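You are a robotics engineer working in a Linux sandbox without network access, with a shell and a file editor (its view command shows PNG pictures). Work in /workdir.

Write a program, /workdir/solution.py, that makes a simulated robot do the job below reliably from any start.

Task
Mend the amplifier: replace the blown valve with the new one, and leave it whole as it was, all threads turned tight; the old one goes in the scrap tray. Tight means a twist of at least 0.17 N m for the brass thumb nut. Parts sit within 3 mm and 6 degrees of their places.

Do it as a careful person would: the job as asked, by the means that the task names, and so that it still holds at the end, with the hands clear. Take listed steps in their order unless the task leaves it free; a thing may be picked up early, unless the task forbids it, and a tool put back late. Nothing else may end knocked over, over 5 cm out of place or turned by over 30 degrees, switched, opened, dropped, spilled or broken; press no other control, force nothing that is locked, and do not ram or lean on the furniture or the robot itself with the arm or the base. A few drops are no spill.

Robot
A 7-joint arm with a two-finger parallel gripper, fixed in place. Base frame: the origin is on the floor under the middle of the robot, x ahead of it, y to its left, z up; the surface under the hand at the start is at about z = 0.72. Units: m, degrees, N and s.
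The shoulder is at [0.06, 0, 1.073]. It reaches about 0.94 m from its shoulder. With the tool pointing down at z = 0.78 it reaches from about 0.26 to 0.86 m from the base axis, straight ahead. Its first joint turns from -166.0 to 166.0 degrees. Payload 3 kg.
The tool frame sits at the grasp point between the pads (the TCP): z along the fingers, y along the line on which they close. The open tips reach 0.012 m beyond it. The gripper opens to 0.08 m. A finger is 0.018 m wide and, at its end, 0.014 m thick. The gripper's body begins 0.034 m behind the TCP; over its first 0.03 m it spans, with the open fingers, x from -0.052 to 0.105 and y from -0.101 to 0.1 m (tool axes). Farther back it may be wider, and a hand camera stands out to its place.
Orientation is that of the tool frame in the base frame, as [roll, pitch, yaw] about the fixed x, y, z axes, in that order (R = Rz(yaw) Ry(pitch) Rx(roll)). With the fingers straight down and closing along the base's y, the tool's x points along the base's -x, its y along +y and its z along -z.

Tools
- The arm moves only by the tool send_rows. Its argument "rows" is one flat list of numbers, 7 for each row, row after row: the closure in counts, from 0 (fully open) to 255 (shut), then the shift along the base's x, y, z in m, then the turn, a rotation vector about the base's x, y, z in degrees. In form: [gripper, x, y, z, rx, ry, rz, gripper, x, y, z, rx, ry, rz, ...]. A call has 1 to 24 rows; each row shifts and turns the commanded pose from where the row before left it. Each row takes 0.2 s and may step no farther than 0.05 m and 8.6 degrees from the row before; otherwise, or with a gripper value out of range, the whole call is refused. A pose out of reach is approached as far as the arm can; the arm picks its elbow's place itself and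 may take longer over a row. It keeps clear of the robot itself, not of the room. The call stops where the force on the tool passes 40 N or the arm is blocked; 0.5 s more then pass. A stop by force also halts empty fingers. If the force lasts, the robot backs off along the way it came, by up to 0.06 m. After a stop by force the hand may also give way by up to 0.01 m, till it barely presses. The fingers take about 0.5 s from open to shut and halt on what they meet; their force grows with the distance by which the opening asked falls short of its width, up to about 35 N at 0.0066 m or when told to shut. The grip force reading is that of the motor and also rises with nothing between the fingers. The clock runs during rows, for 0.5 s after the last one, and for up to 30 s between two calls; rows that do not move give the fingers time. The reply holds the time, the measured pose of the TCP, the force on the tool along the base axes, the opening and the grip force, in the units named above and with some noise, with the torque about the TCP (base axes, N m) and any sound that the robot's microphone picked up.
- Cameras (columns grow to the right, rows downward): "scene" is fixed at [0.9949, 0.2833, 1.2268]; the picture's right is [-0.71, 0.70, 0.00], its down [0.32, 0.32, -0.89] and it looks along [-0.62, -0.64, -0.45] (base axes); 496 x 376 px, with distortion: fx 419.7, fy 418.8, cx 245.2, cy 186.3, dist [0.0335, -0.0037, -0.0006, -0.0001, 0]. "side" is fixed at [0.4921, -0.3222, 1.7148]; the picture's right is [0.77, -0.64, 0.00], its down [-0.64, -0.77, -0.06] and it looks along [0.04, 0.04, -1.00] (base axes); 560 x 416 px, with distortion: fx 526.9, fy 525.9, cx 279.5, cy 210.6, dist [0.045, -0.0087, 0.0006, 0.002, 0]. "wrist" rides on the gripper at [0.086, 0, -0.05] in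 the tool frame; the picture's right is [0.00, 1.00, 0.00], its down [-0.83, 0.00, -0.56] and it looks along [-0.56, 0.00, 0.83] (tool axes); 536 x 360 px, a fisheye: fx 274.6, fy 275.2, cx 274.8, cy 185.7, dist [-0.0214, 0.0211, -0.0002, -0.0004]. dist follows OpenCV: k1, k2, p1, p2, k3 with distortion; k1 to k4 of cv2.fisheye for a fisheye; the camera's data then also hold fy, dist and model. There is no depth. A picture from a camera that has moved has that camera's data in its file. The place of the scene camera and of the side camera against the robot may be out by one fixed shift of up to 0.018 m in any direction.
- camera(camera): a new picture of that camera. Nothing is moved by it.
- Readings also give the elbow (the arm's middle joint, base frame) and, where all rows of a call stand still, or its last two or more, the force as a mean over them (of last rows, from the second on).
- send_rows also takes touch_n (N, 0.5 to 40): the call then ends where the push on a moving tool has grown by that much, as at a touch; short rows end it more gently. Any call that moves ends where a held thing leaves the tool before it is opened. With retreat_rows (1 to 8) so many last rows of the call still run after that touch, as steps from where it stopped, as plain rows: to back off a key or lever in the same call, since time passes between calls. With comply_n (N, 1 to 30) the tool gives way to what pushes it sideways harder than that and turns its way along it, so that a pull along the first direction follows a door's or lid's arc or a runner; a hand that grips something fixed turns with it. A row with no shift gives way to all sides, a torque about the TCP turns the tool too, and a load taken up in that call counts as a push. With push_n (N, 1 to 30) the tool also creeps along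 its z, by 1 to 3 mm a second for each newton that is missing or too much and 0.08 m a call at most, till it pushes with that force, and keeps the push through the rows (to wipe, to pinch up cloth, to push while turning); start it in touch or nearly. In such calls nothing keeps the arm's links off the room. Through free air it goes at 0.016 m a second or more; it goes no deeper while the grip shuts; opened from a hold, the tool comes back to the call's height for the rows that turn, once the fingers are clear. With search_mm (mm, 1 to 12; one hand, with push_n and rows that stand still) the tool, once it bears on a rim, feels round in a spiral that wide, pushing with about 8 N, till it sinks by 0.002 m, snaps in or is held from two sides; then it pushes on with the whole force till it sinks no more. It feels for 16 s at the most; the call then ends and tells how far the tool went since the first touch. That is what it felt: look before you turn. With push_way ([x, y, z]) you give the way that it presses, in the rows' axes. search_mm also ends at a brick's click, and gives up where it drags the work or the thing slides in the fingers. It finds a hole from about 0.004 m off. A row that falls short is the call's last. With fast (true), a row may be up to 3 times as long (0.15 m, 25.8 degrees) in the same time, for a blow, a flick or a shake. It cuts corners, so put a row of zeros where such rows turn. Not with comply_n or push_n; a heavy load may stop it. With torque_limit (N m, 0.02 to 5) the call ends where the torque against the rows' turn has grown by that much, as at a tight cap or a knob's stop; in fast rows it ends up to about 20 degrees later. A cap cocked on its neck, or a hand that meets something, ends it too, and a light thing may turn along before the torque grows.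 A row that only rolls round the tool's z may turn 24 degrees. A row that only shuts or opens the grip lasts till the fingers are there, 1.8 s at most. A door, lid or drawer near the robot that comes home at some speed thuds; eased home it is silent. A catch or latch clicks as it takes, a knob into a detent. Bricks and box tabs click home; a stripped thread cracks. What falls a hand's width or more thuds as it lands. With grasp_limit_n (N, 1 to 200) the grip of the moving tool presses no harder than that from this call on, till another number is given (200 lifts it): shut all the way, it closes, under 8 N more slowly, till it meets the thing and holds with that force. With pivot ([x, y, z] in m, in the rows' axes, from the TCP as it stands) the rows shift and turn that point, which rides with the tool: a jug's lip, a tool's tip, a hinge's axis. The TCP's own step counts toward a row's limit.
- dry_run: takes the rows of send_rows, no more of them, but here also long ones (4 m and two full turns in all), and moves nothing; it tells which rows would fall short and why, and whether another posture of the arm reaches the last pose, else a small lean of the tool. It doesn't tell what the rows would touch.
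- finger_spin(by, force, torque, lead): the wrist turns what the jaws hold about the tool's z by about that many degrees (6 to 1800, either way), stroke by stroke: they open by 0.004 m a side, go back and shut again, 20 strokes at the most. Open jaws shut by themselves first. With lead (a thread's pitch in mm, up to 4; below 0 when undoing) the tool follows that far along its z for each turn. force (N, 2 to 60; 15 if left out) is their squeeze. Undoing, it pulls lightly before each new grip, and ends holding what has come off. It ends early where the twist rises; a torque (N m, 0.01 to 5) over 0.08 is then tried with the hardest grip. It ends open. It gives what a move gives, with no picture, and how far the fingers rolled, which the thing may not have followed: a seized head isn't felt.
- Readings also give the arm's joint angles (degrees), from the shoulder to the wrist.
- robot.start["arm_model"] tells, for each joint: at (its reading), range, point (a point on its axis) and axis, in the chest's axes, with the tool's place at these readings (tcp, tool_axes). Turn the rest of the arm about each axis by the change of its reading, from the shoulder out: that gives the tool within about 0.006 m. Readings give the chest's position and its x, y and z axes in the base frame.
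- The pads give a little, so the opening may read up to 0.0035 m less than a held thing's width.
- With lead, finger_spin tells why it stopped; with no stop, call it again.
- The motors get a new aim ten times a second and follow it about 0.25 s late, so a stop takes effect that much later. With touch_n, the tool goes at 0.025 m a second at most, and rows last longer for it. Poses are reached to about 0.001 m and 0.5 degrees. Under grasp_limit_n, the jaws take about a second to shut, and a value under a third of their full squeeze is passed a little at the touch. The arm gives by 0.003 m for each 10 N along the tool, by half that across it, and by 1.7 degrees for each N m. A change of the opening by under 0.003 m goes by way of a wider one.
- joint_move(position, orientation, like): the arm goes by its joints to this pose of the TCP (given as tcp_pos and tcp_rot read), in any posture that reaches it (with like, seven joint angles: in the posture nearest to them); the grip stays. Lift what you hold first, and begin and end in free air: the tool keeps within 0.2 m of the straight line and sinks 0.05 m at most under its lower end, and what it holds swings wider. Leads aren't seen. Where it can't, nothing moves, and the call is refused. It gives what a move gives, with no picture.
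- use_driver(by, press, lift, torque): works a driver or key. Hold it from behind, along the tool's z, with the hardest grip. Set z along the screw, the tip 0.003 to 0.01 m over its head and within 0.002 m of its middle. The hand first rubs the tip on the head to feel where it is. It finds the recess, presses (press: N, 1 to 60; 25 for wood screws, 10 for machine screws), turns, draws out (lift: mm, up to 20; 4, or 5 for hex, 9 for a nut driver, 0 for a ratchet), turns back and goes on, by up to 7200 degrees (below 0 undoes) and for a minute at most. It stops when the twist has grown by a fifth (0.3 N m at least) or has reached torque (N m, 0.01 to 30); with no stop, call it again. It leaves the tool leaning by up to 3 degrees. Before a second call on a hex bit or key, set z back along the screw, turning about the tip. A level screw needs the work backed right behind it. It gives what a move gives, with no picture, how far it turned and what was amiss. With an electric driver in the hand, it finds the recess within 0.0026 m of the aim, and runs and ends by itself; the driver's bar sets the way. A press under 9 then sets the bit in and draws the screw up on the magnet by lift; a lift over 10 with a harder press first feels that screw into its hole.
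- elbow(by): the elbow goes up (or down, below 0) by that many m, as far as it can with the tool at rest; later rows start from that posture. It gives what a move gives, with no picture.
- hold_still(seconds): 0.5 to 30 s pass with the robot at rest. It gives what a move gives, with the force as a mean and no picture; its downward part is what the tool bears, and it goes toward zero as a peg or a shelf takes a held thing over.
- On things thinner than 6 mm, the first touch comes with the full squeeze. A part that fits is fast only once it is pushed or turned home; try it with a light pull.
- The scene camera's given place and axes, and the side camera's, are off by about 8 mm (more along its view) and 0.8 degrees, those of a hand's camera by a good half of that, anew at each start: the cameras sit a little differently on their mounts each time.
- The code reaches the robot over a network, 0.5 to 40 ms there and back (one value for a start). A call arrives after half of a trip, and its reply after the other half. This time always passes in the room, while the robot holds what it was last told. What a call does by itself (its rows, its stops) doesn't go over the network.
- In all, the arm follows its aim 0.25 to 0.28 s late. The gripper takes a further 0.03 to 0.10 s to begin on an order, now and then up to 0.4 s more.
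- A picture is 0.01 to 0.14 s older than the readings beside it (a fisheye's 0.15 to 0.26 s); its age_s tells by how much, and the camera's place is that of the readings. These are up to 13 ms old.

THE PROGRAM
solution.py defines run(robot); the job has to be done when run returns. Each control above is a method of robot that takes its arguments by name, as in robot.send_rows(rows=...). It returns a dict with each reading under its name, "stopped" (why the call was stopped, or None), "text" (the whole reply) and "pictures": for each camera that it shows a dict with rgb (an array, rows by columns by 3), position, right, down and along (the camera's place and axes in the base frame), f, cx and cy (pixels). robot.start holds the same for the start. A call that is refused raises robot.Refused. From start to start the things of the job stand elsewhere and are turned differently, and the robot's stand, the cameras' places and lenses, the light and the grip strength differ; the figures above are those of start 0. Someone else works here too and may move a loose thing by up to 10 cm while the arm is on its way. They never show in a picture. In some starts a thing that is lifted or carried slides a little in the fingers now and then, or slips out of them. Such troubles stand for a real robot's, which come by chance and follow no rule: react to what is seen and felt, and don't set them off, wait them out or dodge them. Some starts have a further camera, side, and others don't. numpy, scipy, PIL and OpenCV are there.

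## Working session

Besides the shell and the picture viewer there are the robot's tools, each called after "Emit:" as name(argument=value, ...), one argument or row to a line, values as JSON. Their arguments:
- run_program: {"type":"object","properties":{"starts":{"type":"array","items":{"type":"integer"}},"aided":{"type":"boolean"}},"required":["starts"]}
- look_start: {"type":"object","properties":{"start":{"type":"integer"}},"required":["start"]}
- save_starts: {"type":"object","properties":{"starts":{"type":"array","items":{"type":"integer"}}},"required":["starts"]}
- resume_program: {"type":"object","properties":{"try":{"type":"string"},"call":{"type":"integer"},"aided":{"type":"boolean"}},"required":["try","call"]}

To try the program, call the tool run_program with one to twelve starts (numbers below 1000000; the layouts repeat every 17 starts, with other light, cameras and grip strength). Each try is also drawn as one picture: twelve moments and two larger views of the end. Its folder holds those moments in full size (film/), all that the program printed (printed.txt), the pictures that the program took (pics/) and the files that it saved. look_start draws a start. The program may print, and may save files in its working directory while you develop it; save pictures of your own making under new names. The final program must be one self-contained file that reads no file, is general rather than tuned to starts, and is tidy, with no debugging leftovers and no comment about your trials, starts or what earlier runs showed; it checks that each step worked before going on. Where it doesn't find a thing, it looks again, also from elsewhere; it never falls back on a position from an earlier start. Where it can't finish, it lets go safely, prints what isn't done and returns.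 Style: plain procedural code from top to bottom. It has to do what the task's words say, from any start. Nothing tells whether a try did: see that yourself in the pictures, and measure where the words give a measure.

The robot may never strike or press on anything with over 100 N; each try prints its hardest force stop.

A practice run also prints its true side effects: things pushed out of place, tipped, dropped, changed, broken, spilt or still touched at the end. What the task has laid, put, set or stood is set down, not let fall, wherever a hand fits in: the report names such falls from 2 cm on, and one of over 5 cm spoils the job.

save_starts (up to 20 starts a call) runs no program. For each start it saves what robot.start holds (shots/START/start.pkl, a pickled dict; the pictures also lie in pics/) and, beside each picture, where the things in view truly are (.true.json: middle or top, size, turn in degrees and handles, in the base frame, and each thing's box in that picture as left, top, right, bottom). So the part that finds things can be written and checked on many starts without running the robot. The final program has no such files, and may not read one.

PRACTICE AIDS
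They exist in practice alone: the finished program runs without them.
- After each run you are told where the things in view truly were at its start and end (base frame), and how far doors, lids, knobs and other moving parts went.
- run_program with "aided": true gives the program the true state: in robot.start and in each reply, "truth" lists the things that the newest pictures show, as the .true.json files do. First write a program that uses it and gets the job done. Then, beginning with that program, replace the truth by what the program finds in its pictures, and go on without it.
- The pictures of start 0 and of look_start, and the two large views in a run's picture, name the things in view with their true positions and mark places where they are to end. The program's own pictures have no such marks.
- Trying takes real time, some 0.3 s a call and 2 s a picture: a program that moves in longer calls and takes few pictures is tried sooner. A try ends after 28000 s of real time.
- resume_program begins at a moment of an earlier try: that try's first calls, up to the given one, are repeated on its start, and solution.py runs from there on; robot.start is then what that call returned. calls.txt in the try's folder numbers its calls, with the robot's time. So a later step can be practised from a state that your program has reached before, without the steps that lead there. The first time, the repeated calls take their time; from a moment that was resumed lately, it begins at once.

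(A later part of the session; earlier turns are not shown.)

View /workdir/tmp/s0_scene.png

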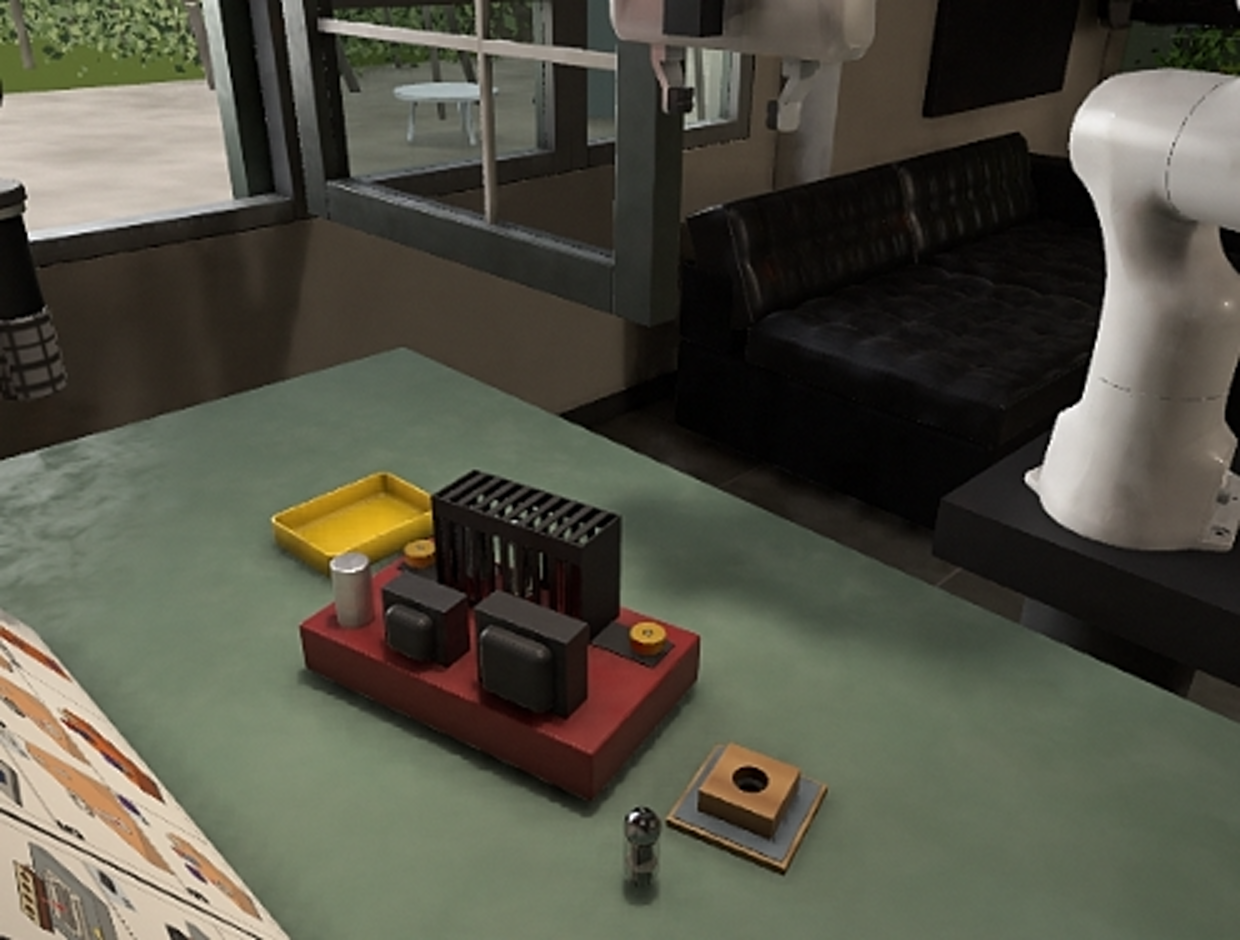

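View /workdir/tmp/s0_wrist.png

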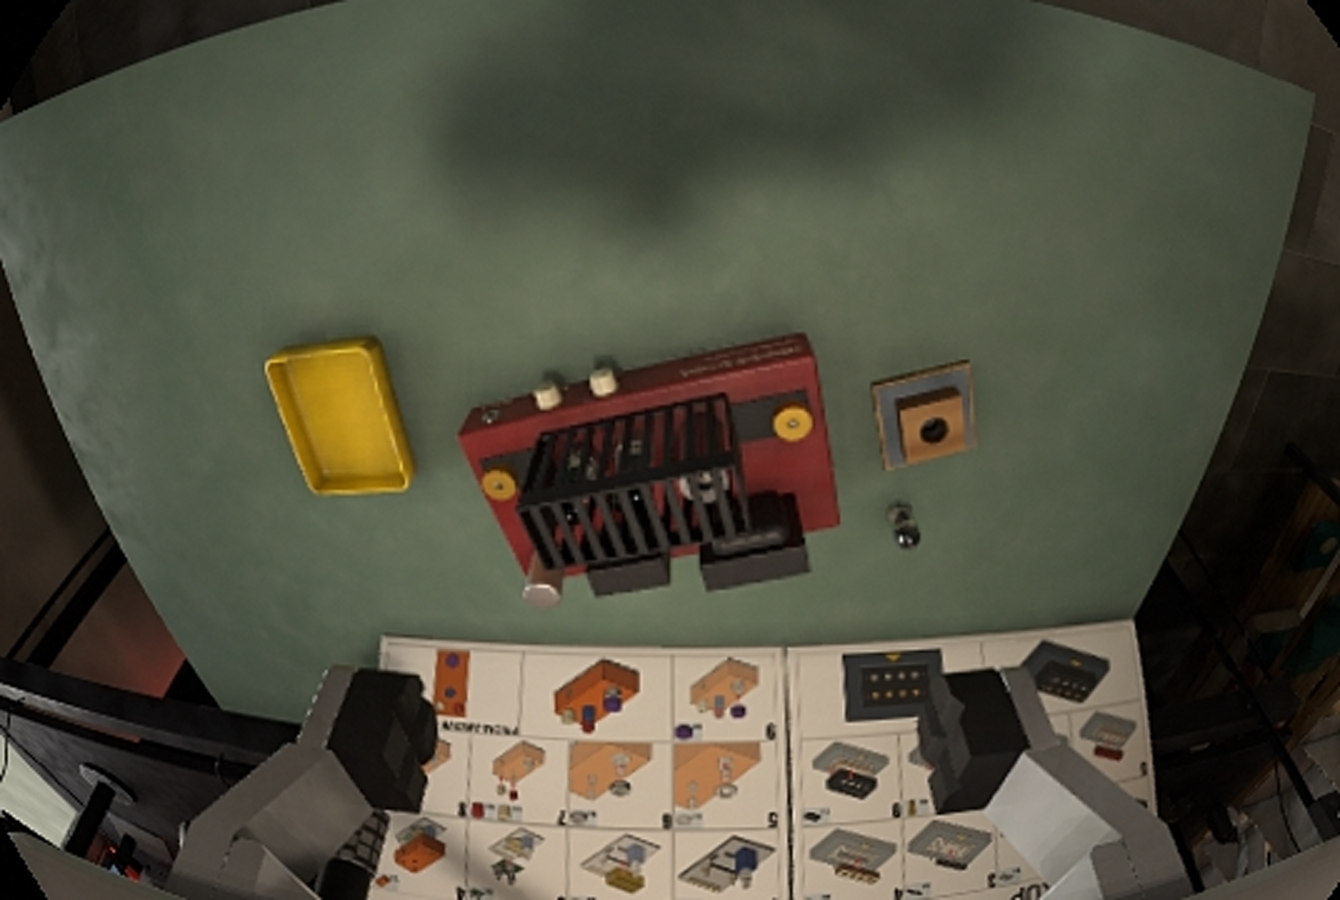

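View /workdir/tmp/s0_side.png

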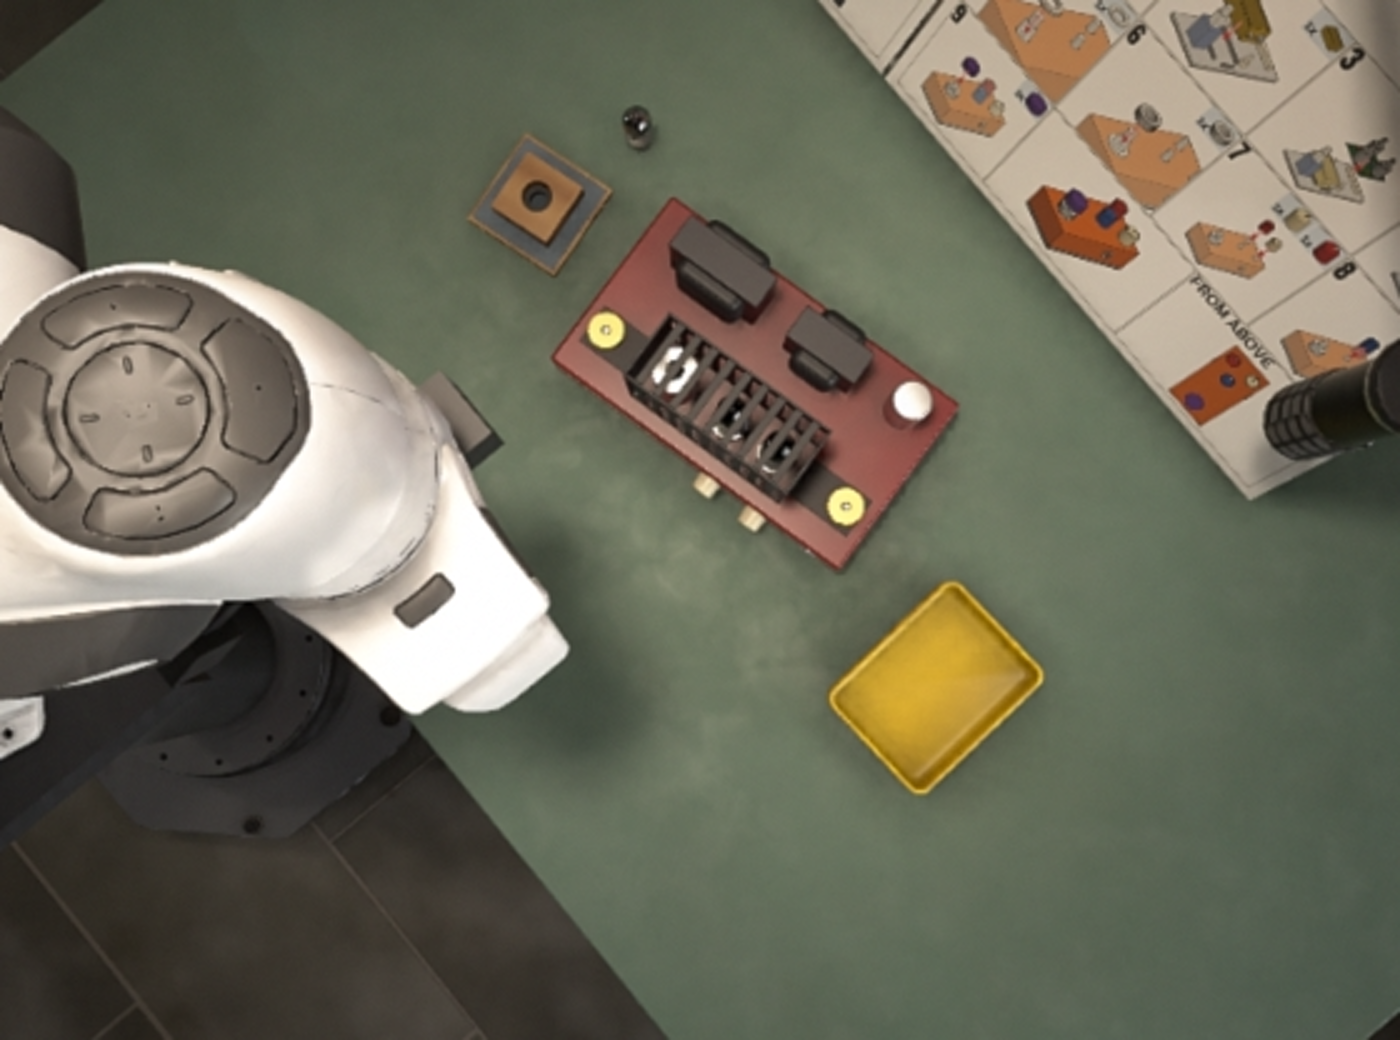

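```bash
cd /workdir; python3 -c "
import cv2,numpy as np
for c in ['scene','wrist','side']:
  for part,rng in enumerate([range(1,9),range(9,17)]):
    ims=[]
    for s in rng:
        im=cv2.imread(f'/workdir/shots/{s}/pics/000_{c}.png')
        cv2.putText(im,str(s),(5,25),0,0.9,(0,255,255),2)
        ims.append(im)
    ims.append(np.zeros_like(ims[0]))
    M=np.vstack([np.hstack(ims[i*3:i*3+3]) for i in range(3)])
    cv2.imwrite(f'/workdir/tmp/m_{c}{part}.png',M)
"
```

```text
(no output)
```

View /workdir/tmp/m_scene0.png

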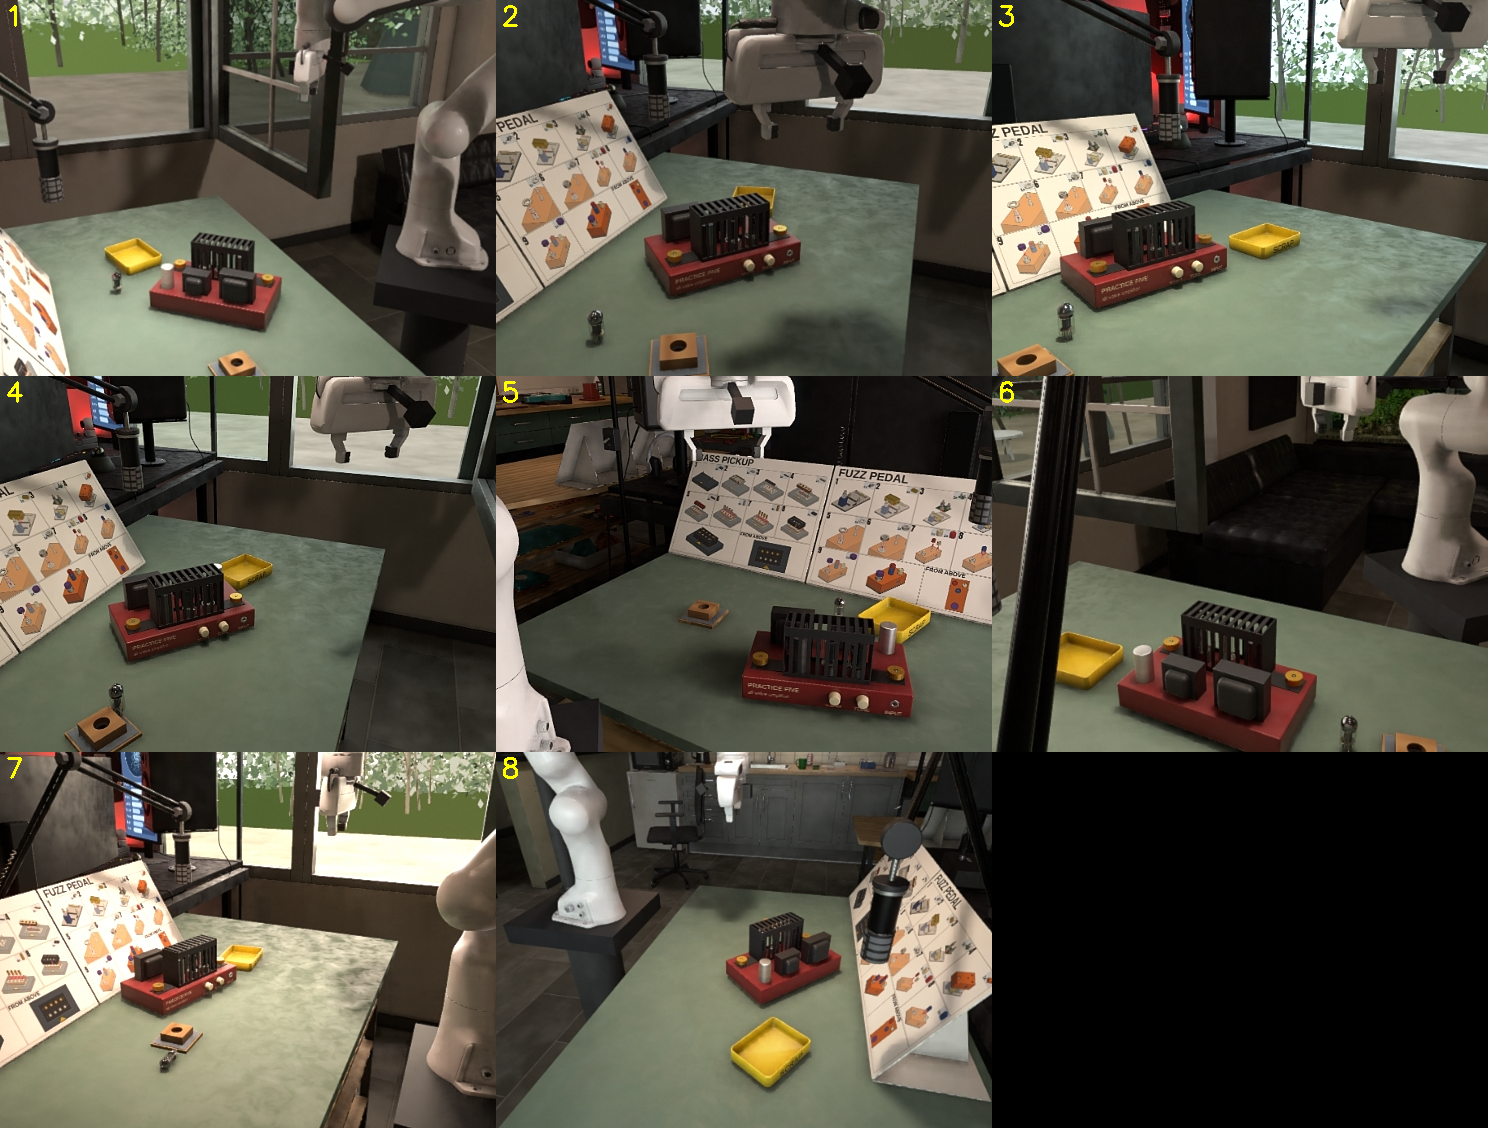

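View /workdir/tmp/m_scene1.png

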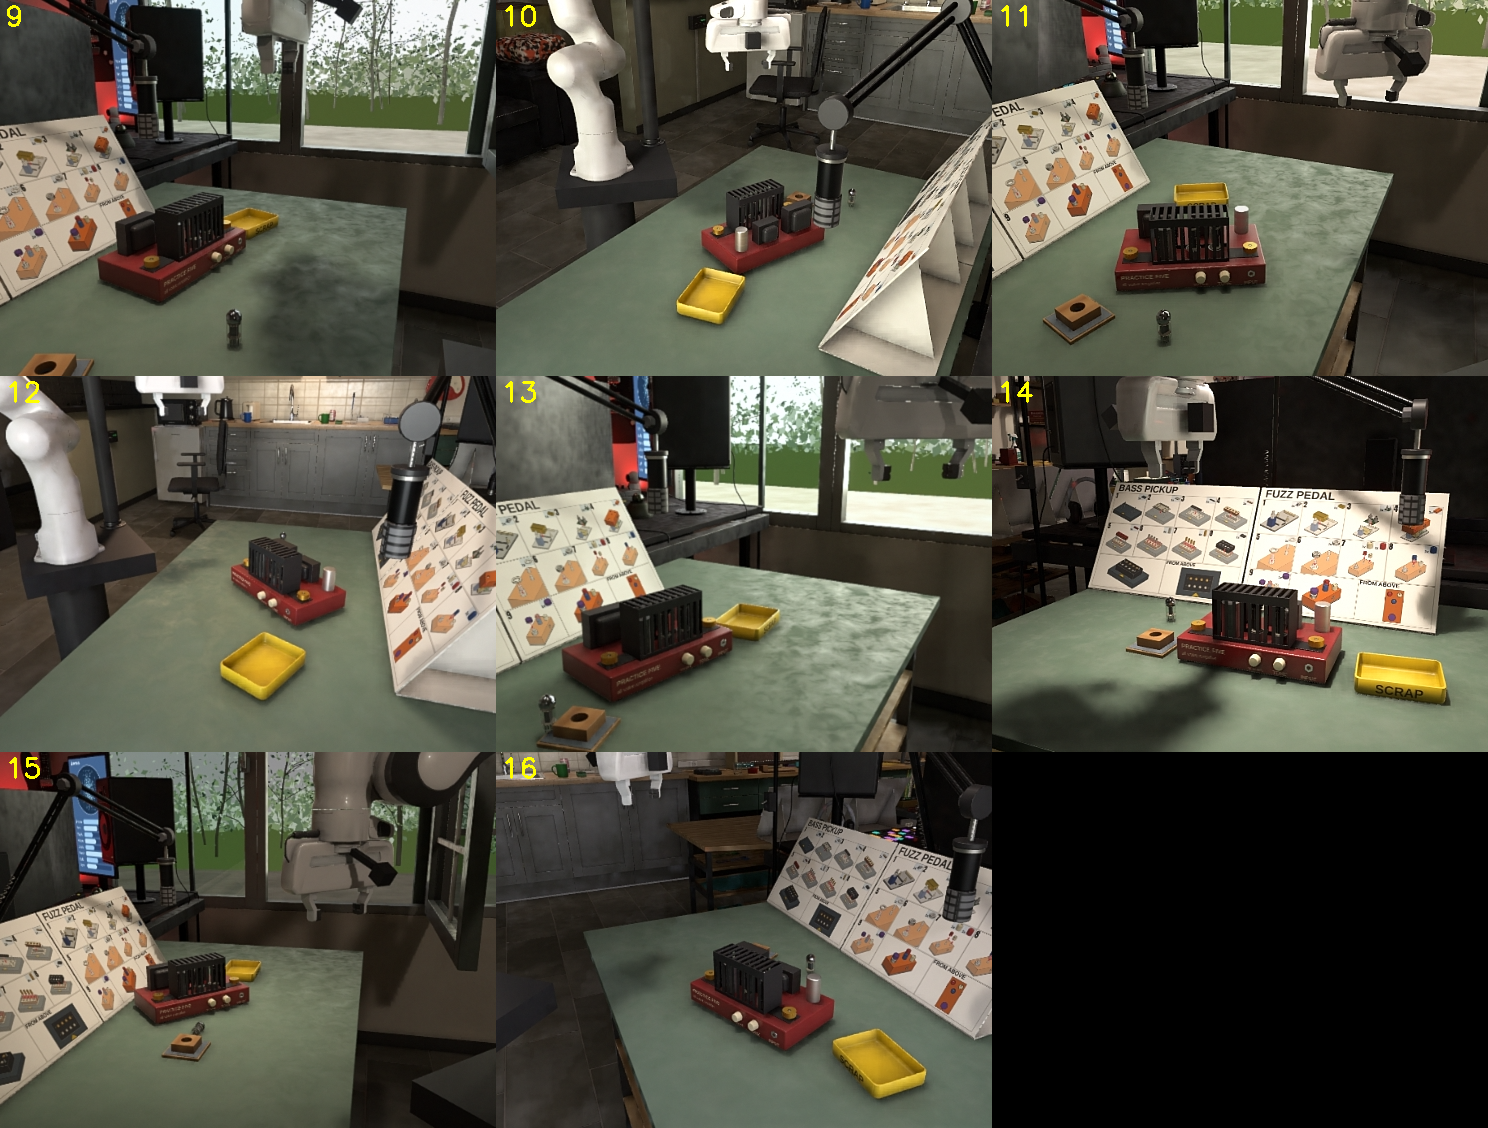

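View /workdir/tmp/m_wrist0.png

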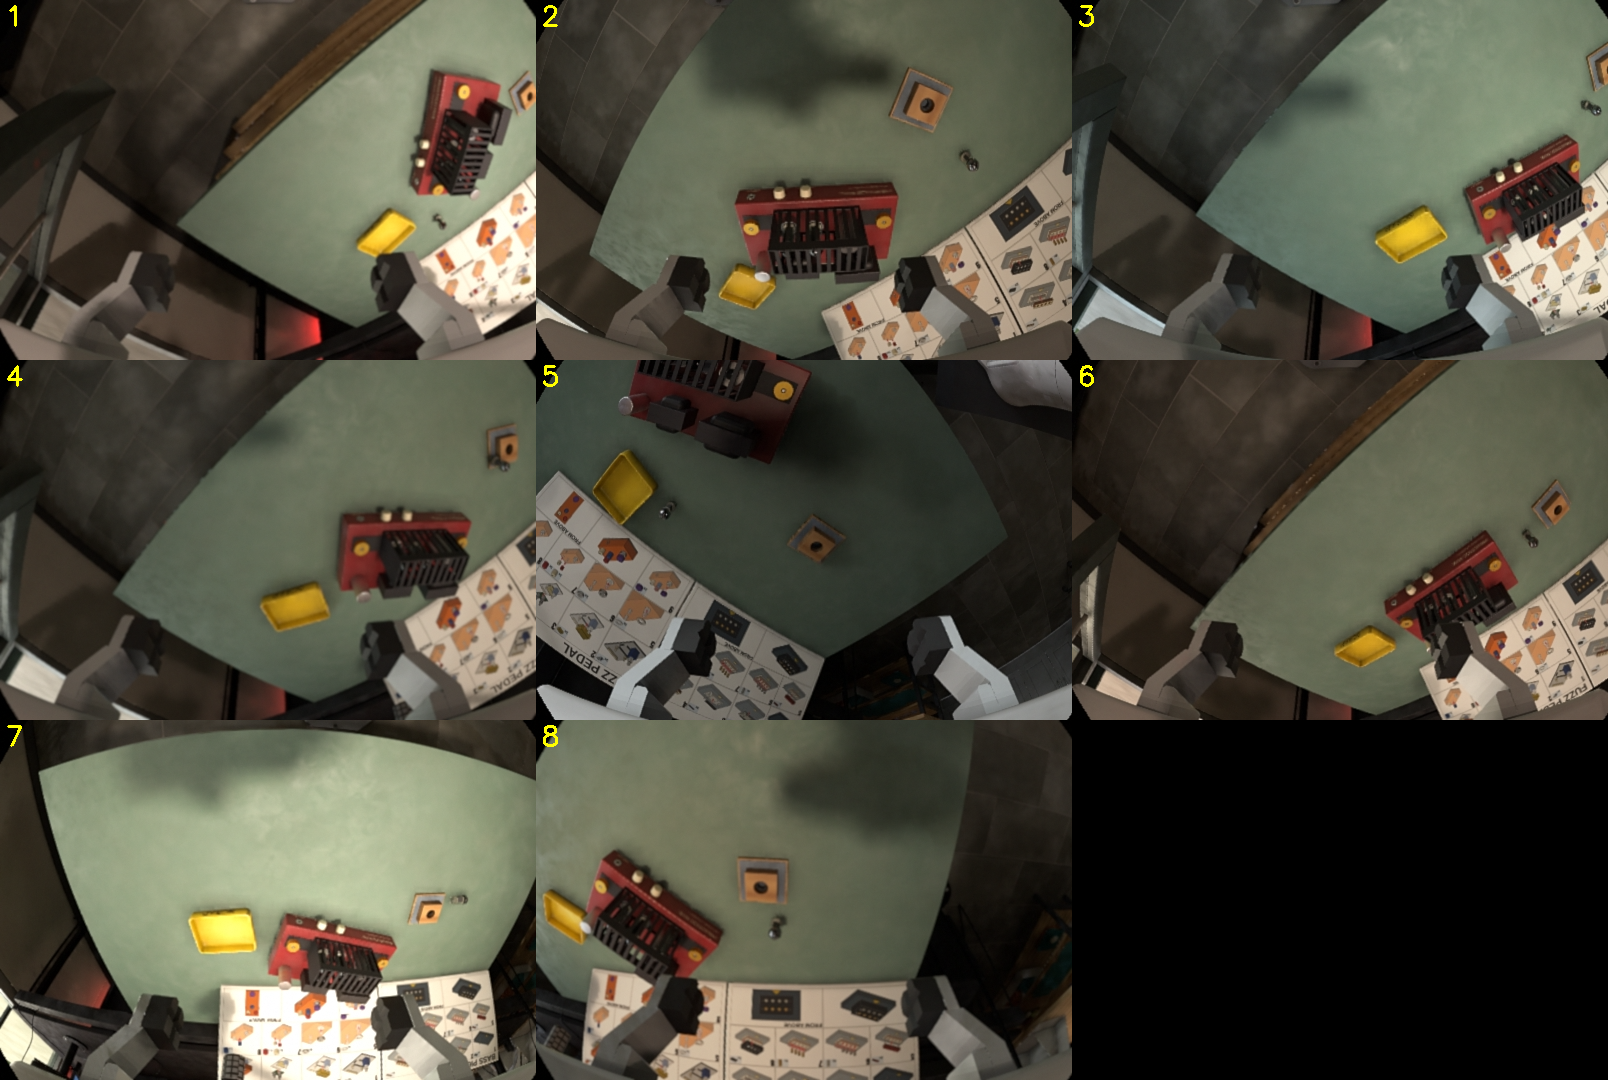

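View /workdir/tmp/m_wrist1.png

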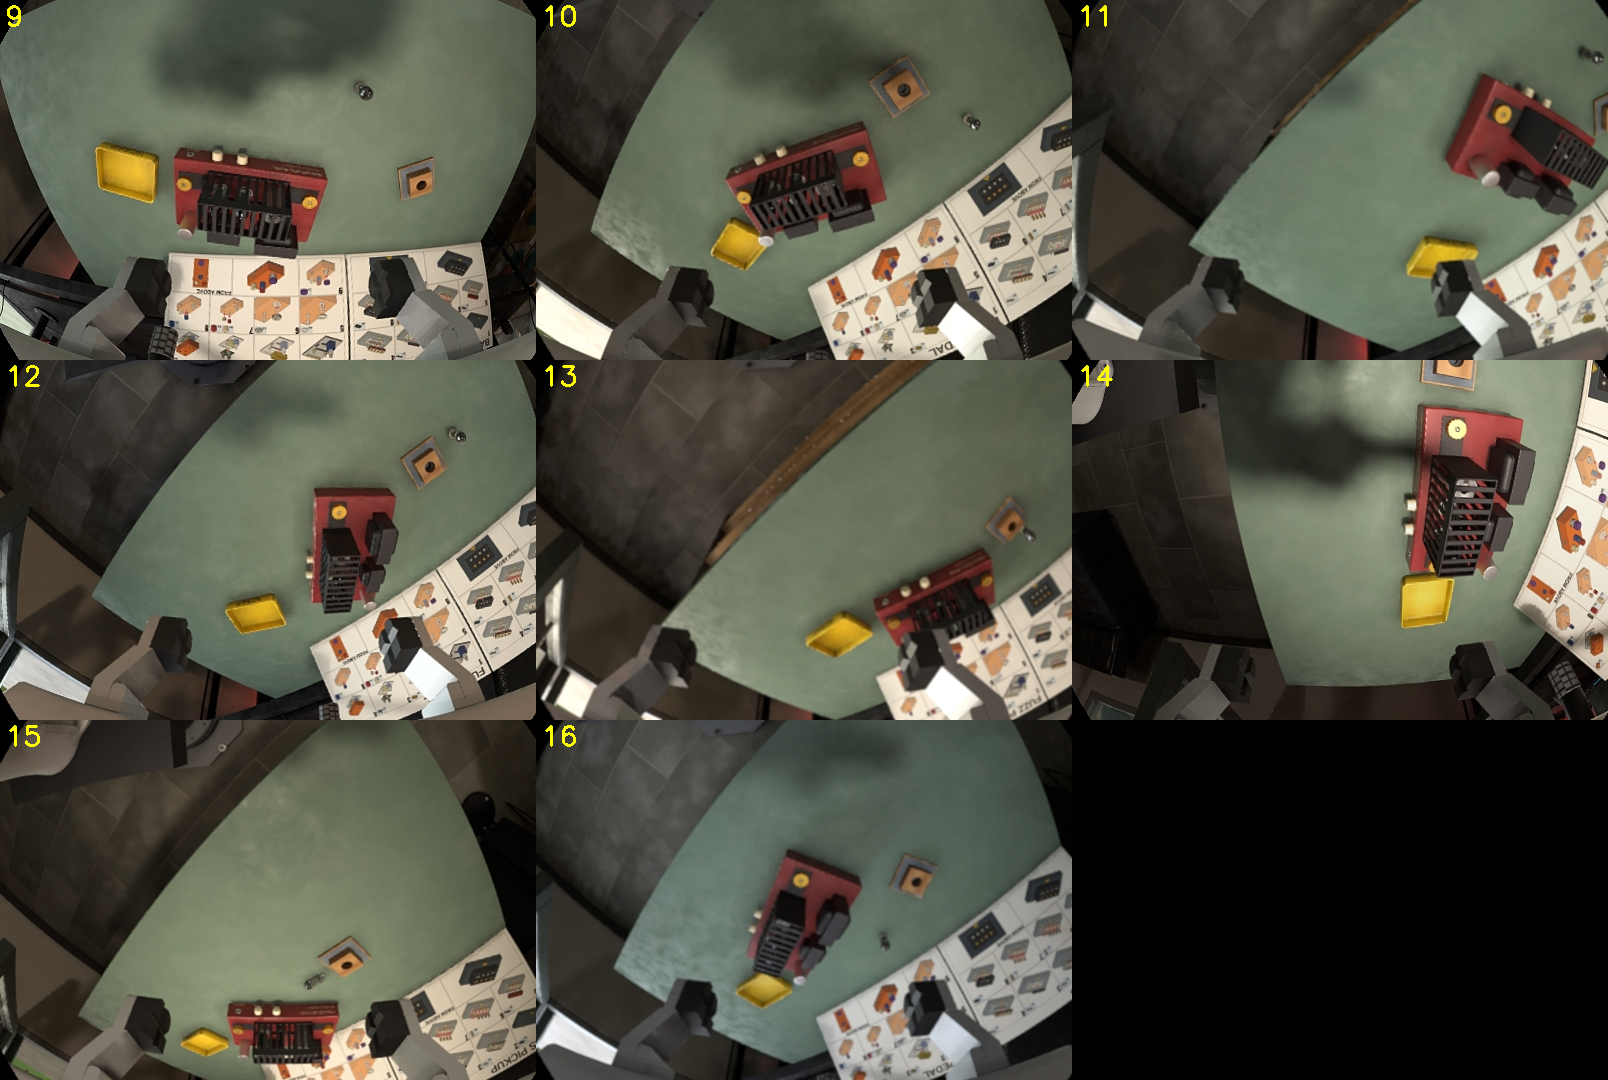

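```bash
mkdir -p /workdir/dev; cd /workdir; cat > dev/lib0.py <<'EOF'
import numpy as np, cv2, pickle, time
from scipy.spatial.transform import Rotation as Rot
S = {}
def note(r):
    S['r']=r
    S['p']=np.array(r['tcp_pos']); S['R']=Rot.from_euler('xyz',r['tcp_rot'],degrees=True)
    if 'truth' in r: S['truth']=r['truth']
    return r
def show(tag,r=None):
    r=r or S['r']
    print('##',tag,'|',r['text'].replace('\n',' | ').split('| elbow')[0], '| STOP' , r['stopped'], '| extra:', [l for l in r['text'].split('\n') if not l.startswith(('t:','tcp','contact_f','torque','gripper_w','finger_f','joint a','elbow','chest'))])
def down(yaw,tilt=0.0,roll=0.0):
    # yaw: direction (deg) of the tool's -x (where the camera looks)
    return Rot.from_euler('z',yaw,degrees=True)*Rot.from_euler('y',tilt,degrees=True)*Rot.from_euler('x',roll,degrees=True)*Rot.from_euler('xyz',[180,0,180],degrees=True)
def move(p=None,R=None,g=None,step=0.04,astep=8.0,settle=0,**kw):
    robot=S['robot']
    if g is not None: S['g']=g
    p=S['p'] if p is None else np.array(p,float); R=S['R'] if R is None else R
    d=p-S['p']; w=np.degrees((R*S['R'].inv()).as_rotvec())
    n=int(max(1,np.ceil(np.linalg.norm(d)/step),np.ceil(np.linalg.norm(w)/astep)))
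    rows=[[S['g'],*(d/n),*(w/n)]]*n+[[S['g'],0,0,0,0,0,0]]*settle
    while rows:
        r=note(robot.send_rows(rows=[float(v) for row in rows[:24] for v in row],**kw)); rows=rows[24:]
        if r['stopped']: break
    return r
def rel(d=(0,0,0),w=(0,0,0),n=1,g=None,settle=0,**kw):
    if g is not None: S['g']=g
    rows=[[S['g'],*(np.array(d)/n),*(np.array(w)/n)]]*n+[[S['g'],0,0,0,0,0,0]]*settle
    return note(S['robot'].send_rows(rows=[float(v) for row in rows for v in row],**kw))
def grip(g,n=1,**kw):
    return rel(g=g,n=n,**kw)
def cnt(width): return float(np.clip(255*(1-width/0.08),0,255))
def snap(name,cam='wrist'):
    r=S['robot'].camera(camera=cam)
    if 'truth' in r: S['truth']=r['truth']
    pic=r['pictures'][cam]
    pickle.dump(dict(pic=pic,p=S['p'],R=S['R'].as_matrix(),truth=r.get('truth')),open(name+'.pkl','wb'))
    cv2.imwrite(name+'.png',pic['rgb'][:,:,::-1])
    return pic
def things(name,truth=None):
    t=truth or S['truth']
    if isinstance(t,dict): t=t['things']
    return [x for x in t if x['name']==name]
def init(robot,g=0):
    S['robot']=robot; S['g']=g; note(robot.start)
def Rz(a): return Rot.from_euler('z',a,degrees=True)
EOF
cat > dev/e1.py <<'EOF'
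def run(robot):
    init(robot)
    print(robot.start['truth'])
    print([m for m in dir(robot) if not m.startswith('_')])
    T=robot.start['truth']
    cage=things('valve cage',T)[0]; c=np.array(cage['centre']); c[2]=0; yaw=cage['yaw']
    A=lambda x,y,z: c+Rz(yaw).apply([x,y,z])
    nv=np.array(things('new valve',T)[0]['centre'])
    r=move(A(0,0.02,0.98),down(yaw+90)); show('over'); print(r.keys(), r['pictures'].keys())
    snap('a_over')
    move(A(-0.106,0.0,0.90),down(yaw+90)); show('nutL'); snap('a_nutL')
    move(A(0.106,0.0,0.90),down(yaw+90)); show('nutR'); snap('a_nutR')
    move(A(-0.115,0.0,0.90),down(yaw)); show('nutL2'); snap('a_nutL2');snap('a_nutL2s','scene');snap('a_nutL2t','side')
    move([nv[0],nv[1],0.9],down(yaw+90)); 
    move([nv[0],nv[1],0.80],down(yaw+90)); show('nv'); snap('a_nv')
    move([nv[0],nv[1],0.765],down(yaw+90)); show('nv'); snap('a_nv2'); snap('a_nv2s','scene')
    move([nv[0],nv[1],0.9],down(yaw+90)); 
EOF
cat dev/lib0.py dev/e1.py > solution.py
```

```text
(no output)
```

Emit:
run_program(
  starts=[0],
  aided=true,
)

```text
start 0: the program ran to its end; ended at 15 s after 17 calls; force stops 0; side effects: none; picture: runs/002_start0/film.png
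truly, at the start (base frame, m): practice amplifier middle [0.621, -0.231, 0.775], turned -76.0 degrees; valve cage middle [0.592, -0.238, 0.812], turned -76.0 degrees; tall output valve middle [0.593, -0.242, 0.807], turned -76.0 degrees; tall output valve middle [0.602, -0.281, 0.807], turned -76.0 degrees; new valve middle [0.684, -0.026, 0.748], turned -18.0 degrees; valve shield middle [0.581, -0.195, 0.799], turned -76.0 degrees; brass thumb nut middle [0.566, -0.135, 0.777], turned -76.0 degrees; brass thumb nut middle [0.617, -0.341, 0.777], turned -76.0 degrees; blown valve middle [0.581, -0.195, 0.797], turned -76.0 degrees; scrap tray top [0.587, -0.484, 0.724], turned 3.0 degrees
truly, at the end (base frame, m): practice amplifier middle [0.621, -0.231, 0.775], turned -76.0 degrees; valve cage middle [0.592, -0.238, 0.812], turned -76.0 degrees; tall output valve middle [0.593, -0.242, 0.807], turned -76.0 degrees; tall output valve middle [0.602, -0.281, 0.807], turned -76.0 degrees; new valve middle [0.684, -0.026, 0.748], turned -18.0 degrees; valve shield middle [0.581, -0.195, 0.799], turned -76.0 degrees; brass thumb nut middle [0.566, -0.135, 0.777], turned -76.0 degrees; brass thumb nut middle [0.617, -0.341, 0.777], turned -76.0 degrees; blown valve middle [0.581, -0.195, 0.797], turned -76.0 degrees; scrap tray top [0.587, -0.484, 0.724], turned 3.0 degrees; spare valve holder middle [0.594, -0.016, 0.733], turned -74.0 degrees; pickup leaflet middle [0.954, 0.105, 0.853], turned -90.0 degrees; pedal leaflet middle [0.954, -0.32, 0.853], turned -90.0 degrees
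re': [0.581, -0.195, 0.797], 'size': [0.022, 0.022, 0.056], 'yaw': -76.0, 'tilt': 0, 'foot_top_z': [0.769, 0.825]}, {'name': 'scrap tray', 'top': [0.587, -0.484, 0.724], 'size': [0.122, 0.092], 'yaw': 3.0}]
['Refused', 'start']
## over | t: 1.8 | tcp_pos: [0.6115, -0.2328, 0.9804] | tcp_rot: [180.0, 0.1, -166.0] | contact_force: [0.2, 0.3, 0.9] | torque: [0.04, -0.01, 0.05] | gripper_width: 0.08 | finger_force: 0.0 | joint angles: [-15.1, 14.3, -8.2, 113.9, 2.6, 51.9, -38.7]  | STOP None | extra: ["joints allow a turn about the tool's z of: [160.0, -170.0]"]
dict_keys(['stopped', 'text', 't', 'tcp_pos', 'tcp_rot', 'contact_force', 'torque', 'gripper_width', 'finger_force', 'joint angles', 'elbow', "joints allow a turn about the tool's z of", 'chest position', 'chest axes', 'truth', 'pictures']) dict_keys([])
## nutL | t: 3.2 | tcp_pos: [0.5651, -0.1362, 0.8998] | tcp_rot: [-179.9, 0.1, -166.1] | contact_force: [-0.2, 0.0, 0.7] | torque: [0.04, -0.02, 0.02] | gripper_width: 0.08 | finger_force: 0.0 | joint angles: [-9.7, 11.0, -5.3, 132.8, 1.6, 36.1, -30.1]  | STOP None | extra: ["joints allow a turn about the tool's z of: [150.0, -180.0]"]
## nutR | t: 5.0 | tcp_pos: [0.6188, -0.3412, 0.899] | tcp_rot: [179.8, 0.0, -166.0] | contact_force: [-0.8, 0.2, -0.1] | torque: [-0.02, 0.03, 0.01] | gripper_width: 0.08 | finger_force: 0.0 | joint angles: [-23.7, 30.2, -8.6, 102.7, 6.1, 47.7, -49.3]  | STOP None | extra: ["joints allow a turn about the tool's z of: [190.0, -190.0]"]
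## nutL2 | t: 8.0 | tcp_pos: [0.5626, -0.125, 0.9011] | tcp_rot: [180.0, -0.2, 104.1] | contact_force: [0.4, 0.2, 0.0] | torque: [0.01, -0.03, -0.01] | gripper_width: 0.08 | finger_force: 0.0 | joint angles: [5.4, 10.8, -19.1, 133.6, 6.2, 36.4, 57.5]  | STOP None | extra: ["joints allow a turn about the tool's z of: [60.0, -270.0]"]
## nv | t: 12.3 | tcp_pos: [0.6839, -0.0256, 0.8001] | tcp_rot: [-179.7, 0.2, -166.2] | contact_force: [-0.8, -0.5, 1.8] | torque: [0.03, 0.0, 0.0] | gripper_width: 0.08 | finger_force: 0.1 | joint angles: [-0.7, 36.1, -1.6, 110.0, 1.3, 33.7, -16.9]  | STOP None | extra: ["joints allow a turn about the tool's z of: [170.0, -220.0]"]
## nv | t: 13.1 | tcp_pos: [0.684, -0.0261, 0.7666] | tcp_rot: [179.9, -0.1, -165.7] | contact_force: [0.2, -0.2, 0.1] | torque: [0.02, 0.03, 0.0] | gripper_width: 0.08 | finger_force: 0.0 | joint angles: [-1.3, 40.5, -1.1, 108.4, 1.5, 31.3, -17.8]  | STOP None | extra: ["joints allow a turn about the tool's z of: [170.0, -220.0]"]
```

```bash
cd /workdir; ls -R runs/002_start0 | head -70; cat runs/002_start0/calls.txt | head -20; cat > dev/mont.py <<'EOF'
import sys,cv2,numpy as np
# usage: mont.py out cols scale files...   (file may end with :x0,y0,x1,y1)
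out=sys.argv[1]; cols=int(sys.argv[2]); sc=float(sys.argv[3]); ims=[]
for f in sys.argv[4:]:
    crop=None
    if ':' in f: f,c=f.split(':'); crop=[int(v) for v in c.split(',')]
    im=cv2.imread(f)
    if crop: im=im[crop[1]:crop[3],crop[0]:crop[2]]
    im=cv2.resize(im,None,fx=sc,fy=sc,interpolation=cv2.INTER_CUBIC if sc>1 else cv2.INTER_AREA)
    cv2.putText(im,f.split('/')[-1][:-4],(3,14),0,0.5,(0,255,255),1)
    ims.append(im)
H=max(i.shape[0] for i in ims); W=max(i.shape[1] for i in ims)
ims=[cv2.copyMakeBorder(i,0,H-i.shape[0],0,W-i.shape[1],0) for i in ims]
while len(ims)%cols: ims.append(np.zeros_like(ims[0]))
cv2.imwrite(out,np.vstack([np.hstack(ims[i:i+cols]) for i in range(0,len(ims),cols)]))
EOF
d=runs/002_start0; python3 dev/mont.py tmp/v.png 2 1.5 $d/a_over.png $d/a_nutL.png $d/a_nutR.png $d/a_nutL2.png $d/a_nv.png $d/a_nv2.png
```

```text
runs/002_start0:
a_nutL.pkl
a_nutL.png
a_nutL2.pkl
a_nutL2.png
a_nutL2s.pkl
a_nutL2s.png
a_nutL2t.pkl
a_nutL2t.png
a_nutR.pkl
a_nutR.png
a_nv.pkl
a_nv.png
a_nv2.pkl
a_nv2.png
a_nv2s.pkl
a_nv2s.png
a_over.pkl
a_over.png
calls.txt
film
film.png
pics
printed.txt
solution.py

runs/002_start0/film:
00_0s.png
01_0s.png
02_5s.png
03_5s.png
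04_8s.png
05_8s.png
06_13s.png
07_13s.png
08_13s.png
09_13s.png
10_15s.png
11_15s.png

runs/002_start0/pics:
000_scene.json
000_scene.png
000_side.json
000_side.png
000_wrist.json
000_wrist.png
002_wrist.json
002_wrist.png
004_wrist.json
004_wrist.png
006_wrist.json
006_wrist.png
009_wrist.json
009_wrist.png
010_scene.json
010_scene.png
011_side.json
011_side.png
014_wrist.json
014_wrist.png
016_wrist.json
016_wrist.png
018_scene.json
018_scene.png
1 1.8 s send_rows
2 1.8 s camera
3 3.2 s send_rows
4 3.2 s camera
5 5.0 s send_rows
6 5.0 s camera
7 8.0 s send_rows
8 8.0 s camera
9 8.1 s camera
10 8.2 s camera
11 11.1 s send_rows
12 12.3 s send_rows
13 12.3 s camera
14 13.1 s send_rows
15 13.1 s camera
16 13.2 s camera
17 14.7 s send_rows
```

View /workdir/tmp/v.png

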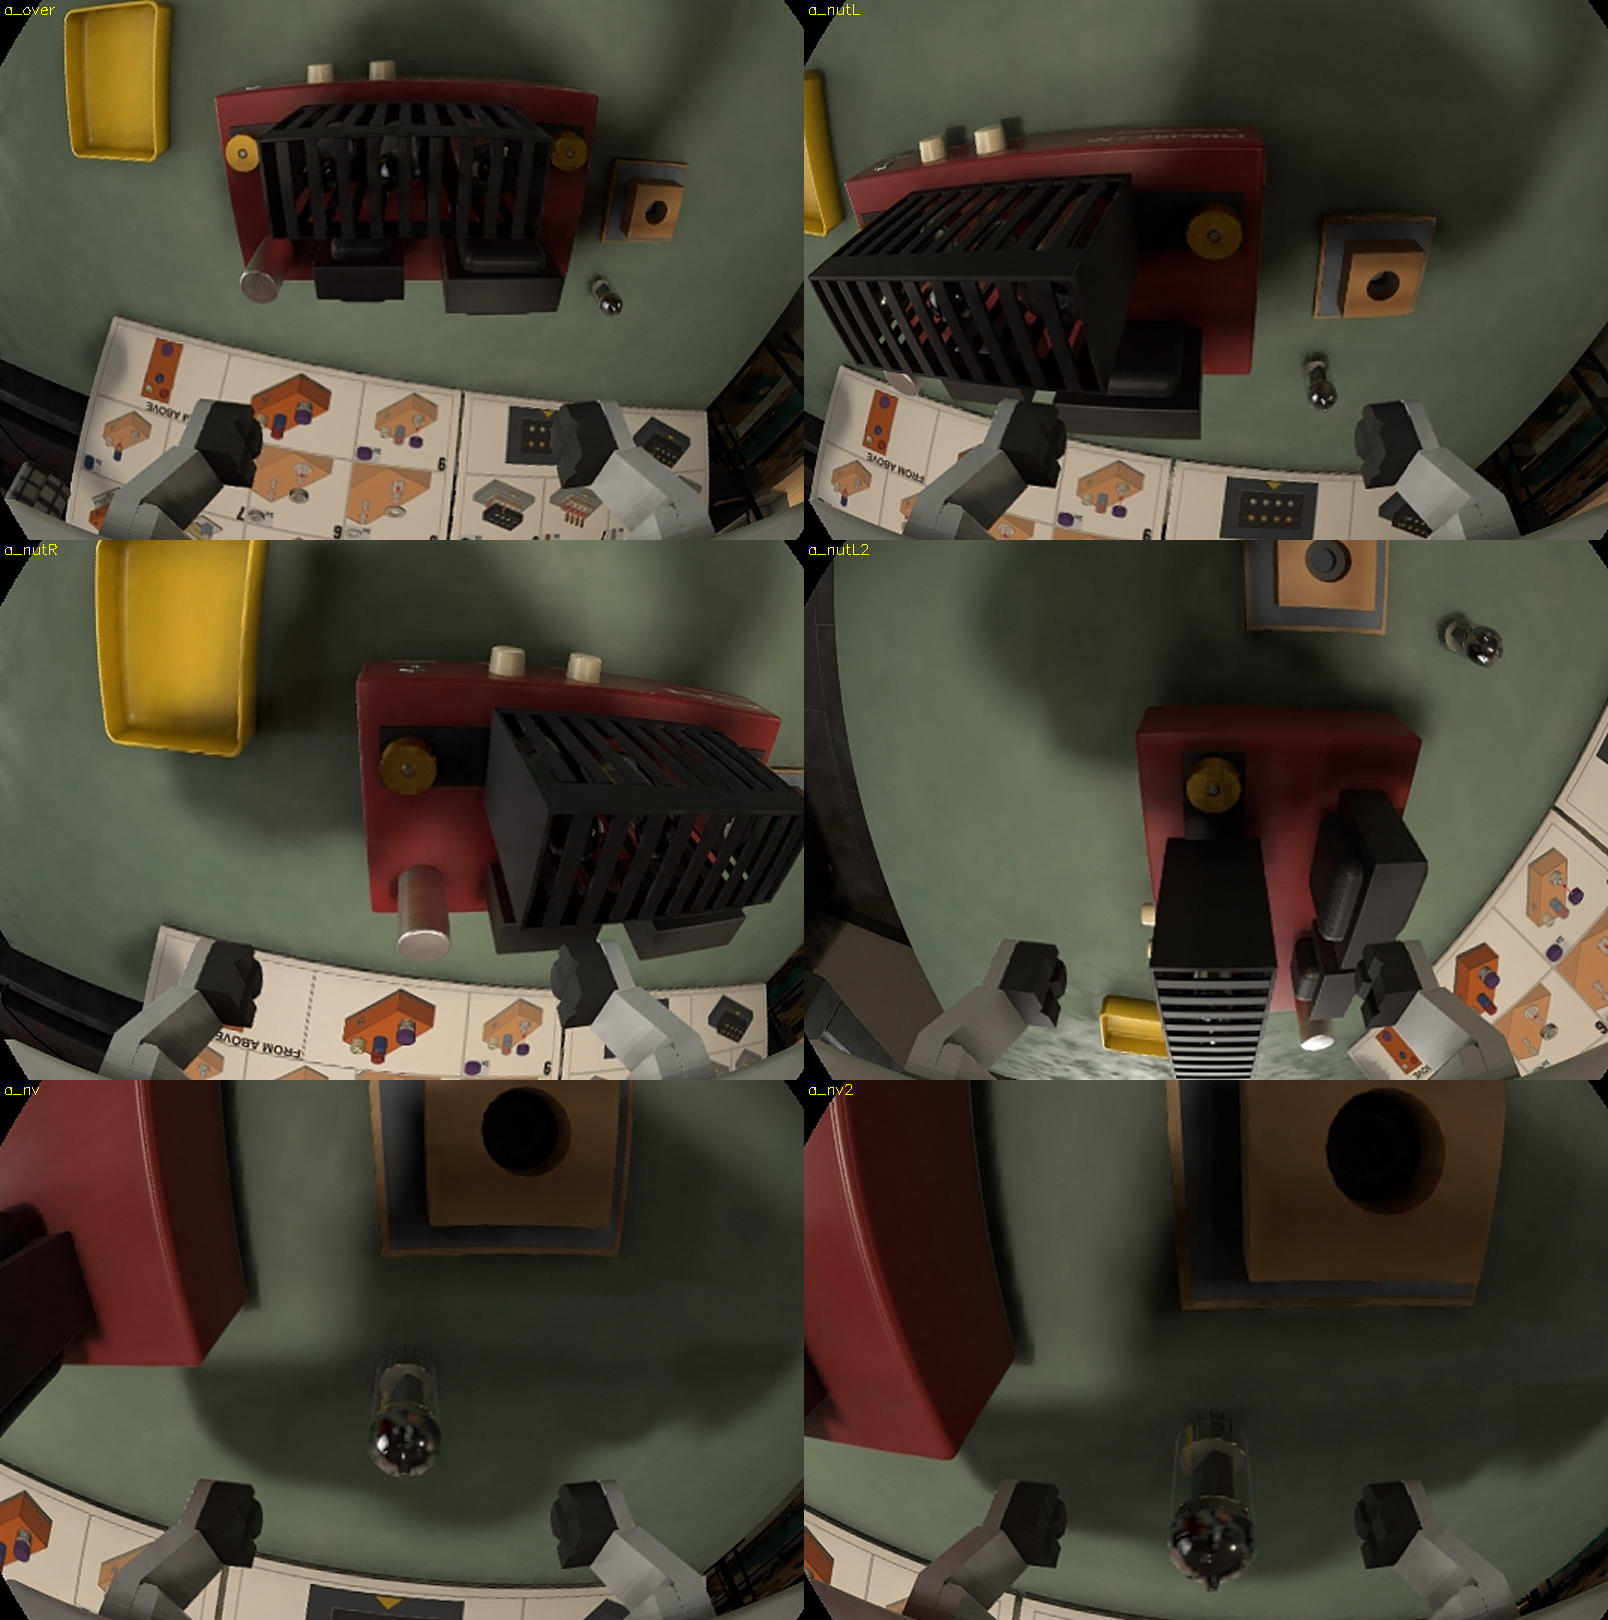

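```bash
cd /workdir; d=runs/002_start0; python3 - <<'EOF'
import cv2,numpy as np
d='runs/002_start0/'
def c(f,b,s,g=0.55):
    im=cv2.imread(d+f)[b[1]:b[3],b[0]:b[2]]
    im=(255*(im/255.)**g).astype(np.uint8)
    return cv2.resize(im,None,fx=s,fy=s,interpolation=cv2.INTER_CUBIC)
a=c('a_nv2.png',(225,205,325,355),4); b=c('a_nv.png',(225,160,325,310),4); e=c('a_nutL2s.png',(200,100,400,300),3,0.8)
cv2.imwrite('tmp/v.png',np.hstack([a,b,e]))
EOF
cat > dev/e2.py <<'EOF'
def run(robot):
    init(robot)
    T=robot.start['truth']
    cage=things('valve cage',T)[0]; c=np.array(cage['centre']); c[2]=0; yaw=cage['yaw']
    A=lambda x,y,z: c+Rz(yaw).apply([x,y,z])
    I=lambda p: np.round(Rz(-yaw).apply(p-c),4)
    move(A(-0.106,0.0,0.95),down(yaw),g=cnt(0.04))
    move(A(-0.15,0.0,0.90),down(yaw))
    for z in (0.80,0.79):
        move(A(-0.15,0.0,z),down(yaw),settle=1); show('down'); print(I(S['p']))
        move(A(-0.09,0.0,z),down(yaw),touch_n=2); show('touch'); print(I(S['p']))
        snap('t%d'%(z*100),'scene');snap('u%d'%(z*100),'side')
        move(A(-0.15,0.0,z),down(yaw),settle=1)
EOF
cat dev/lib0.py dev/e2.py > solution.py
```

```text
(no output)
```

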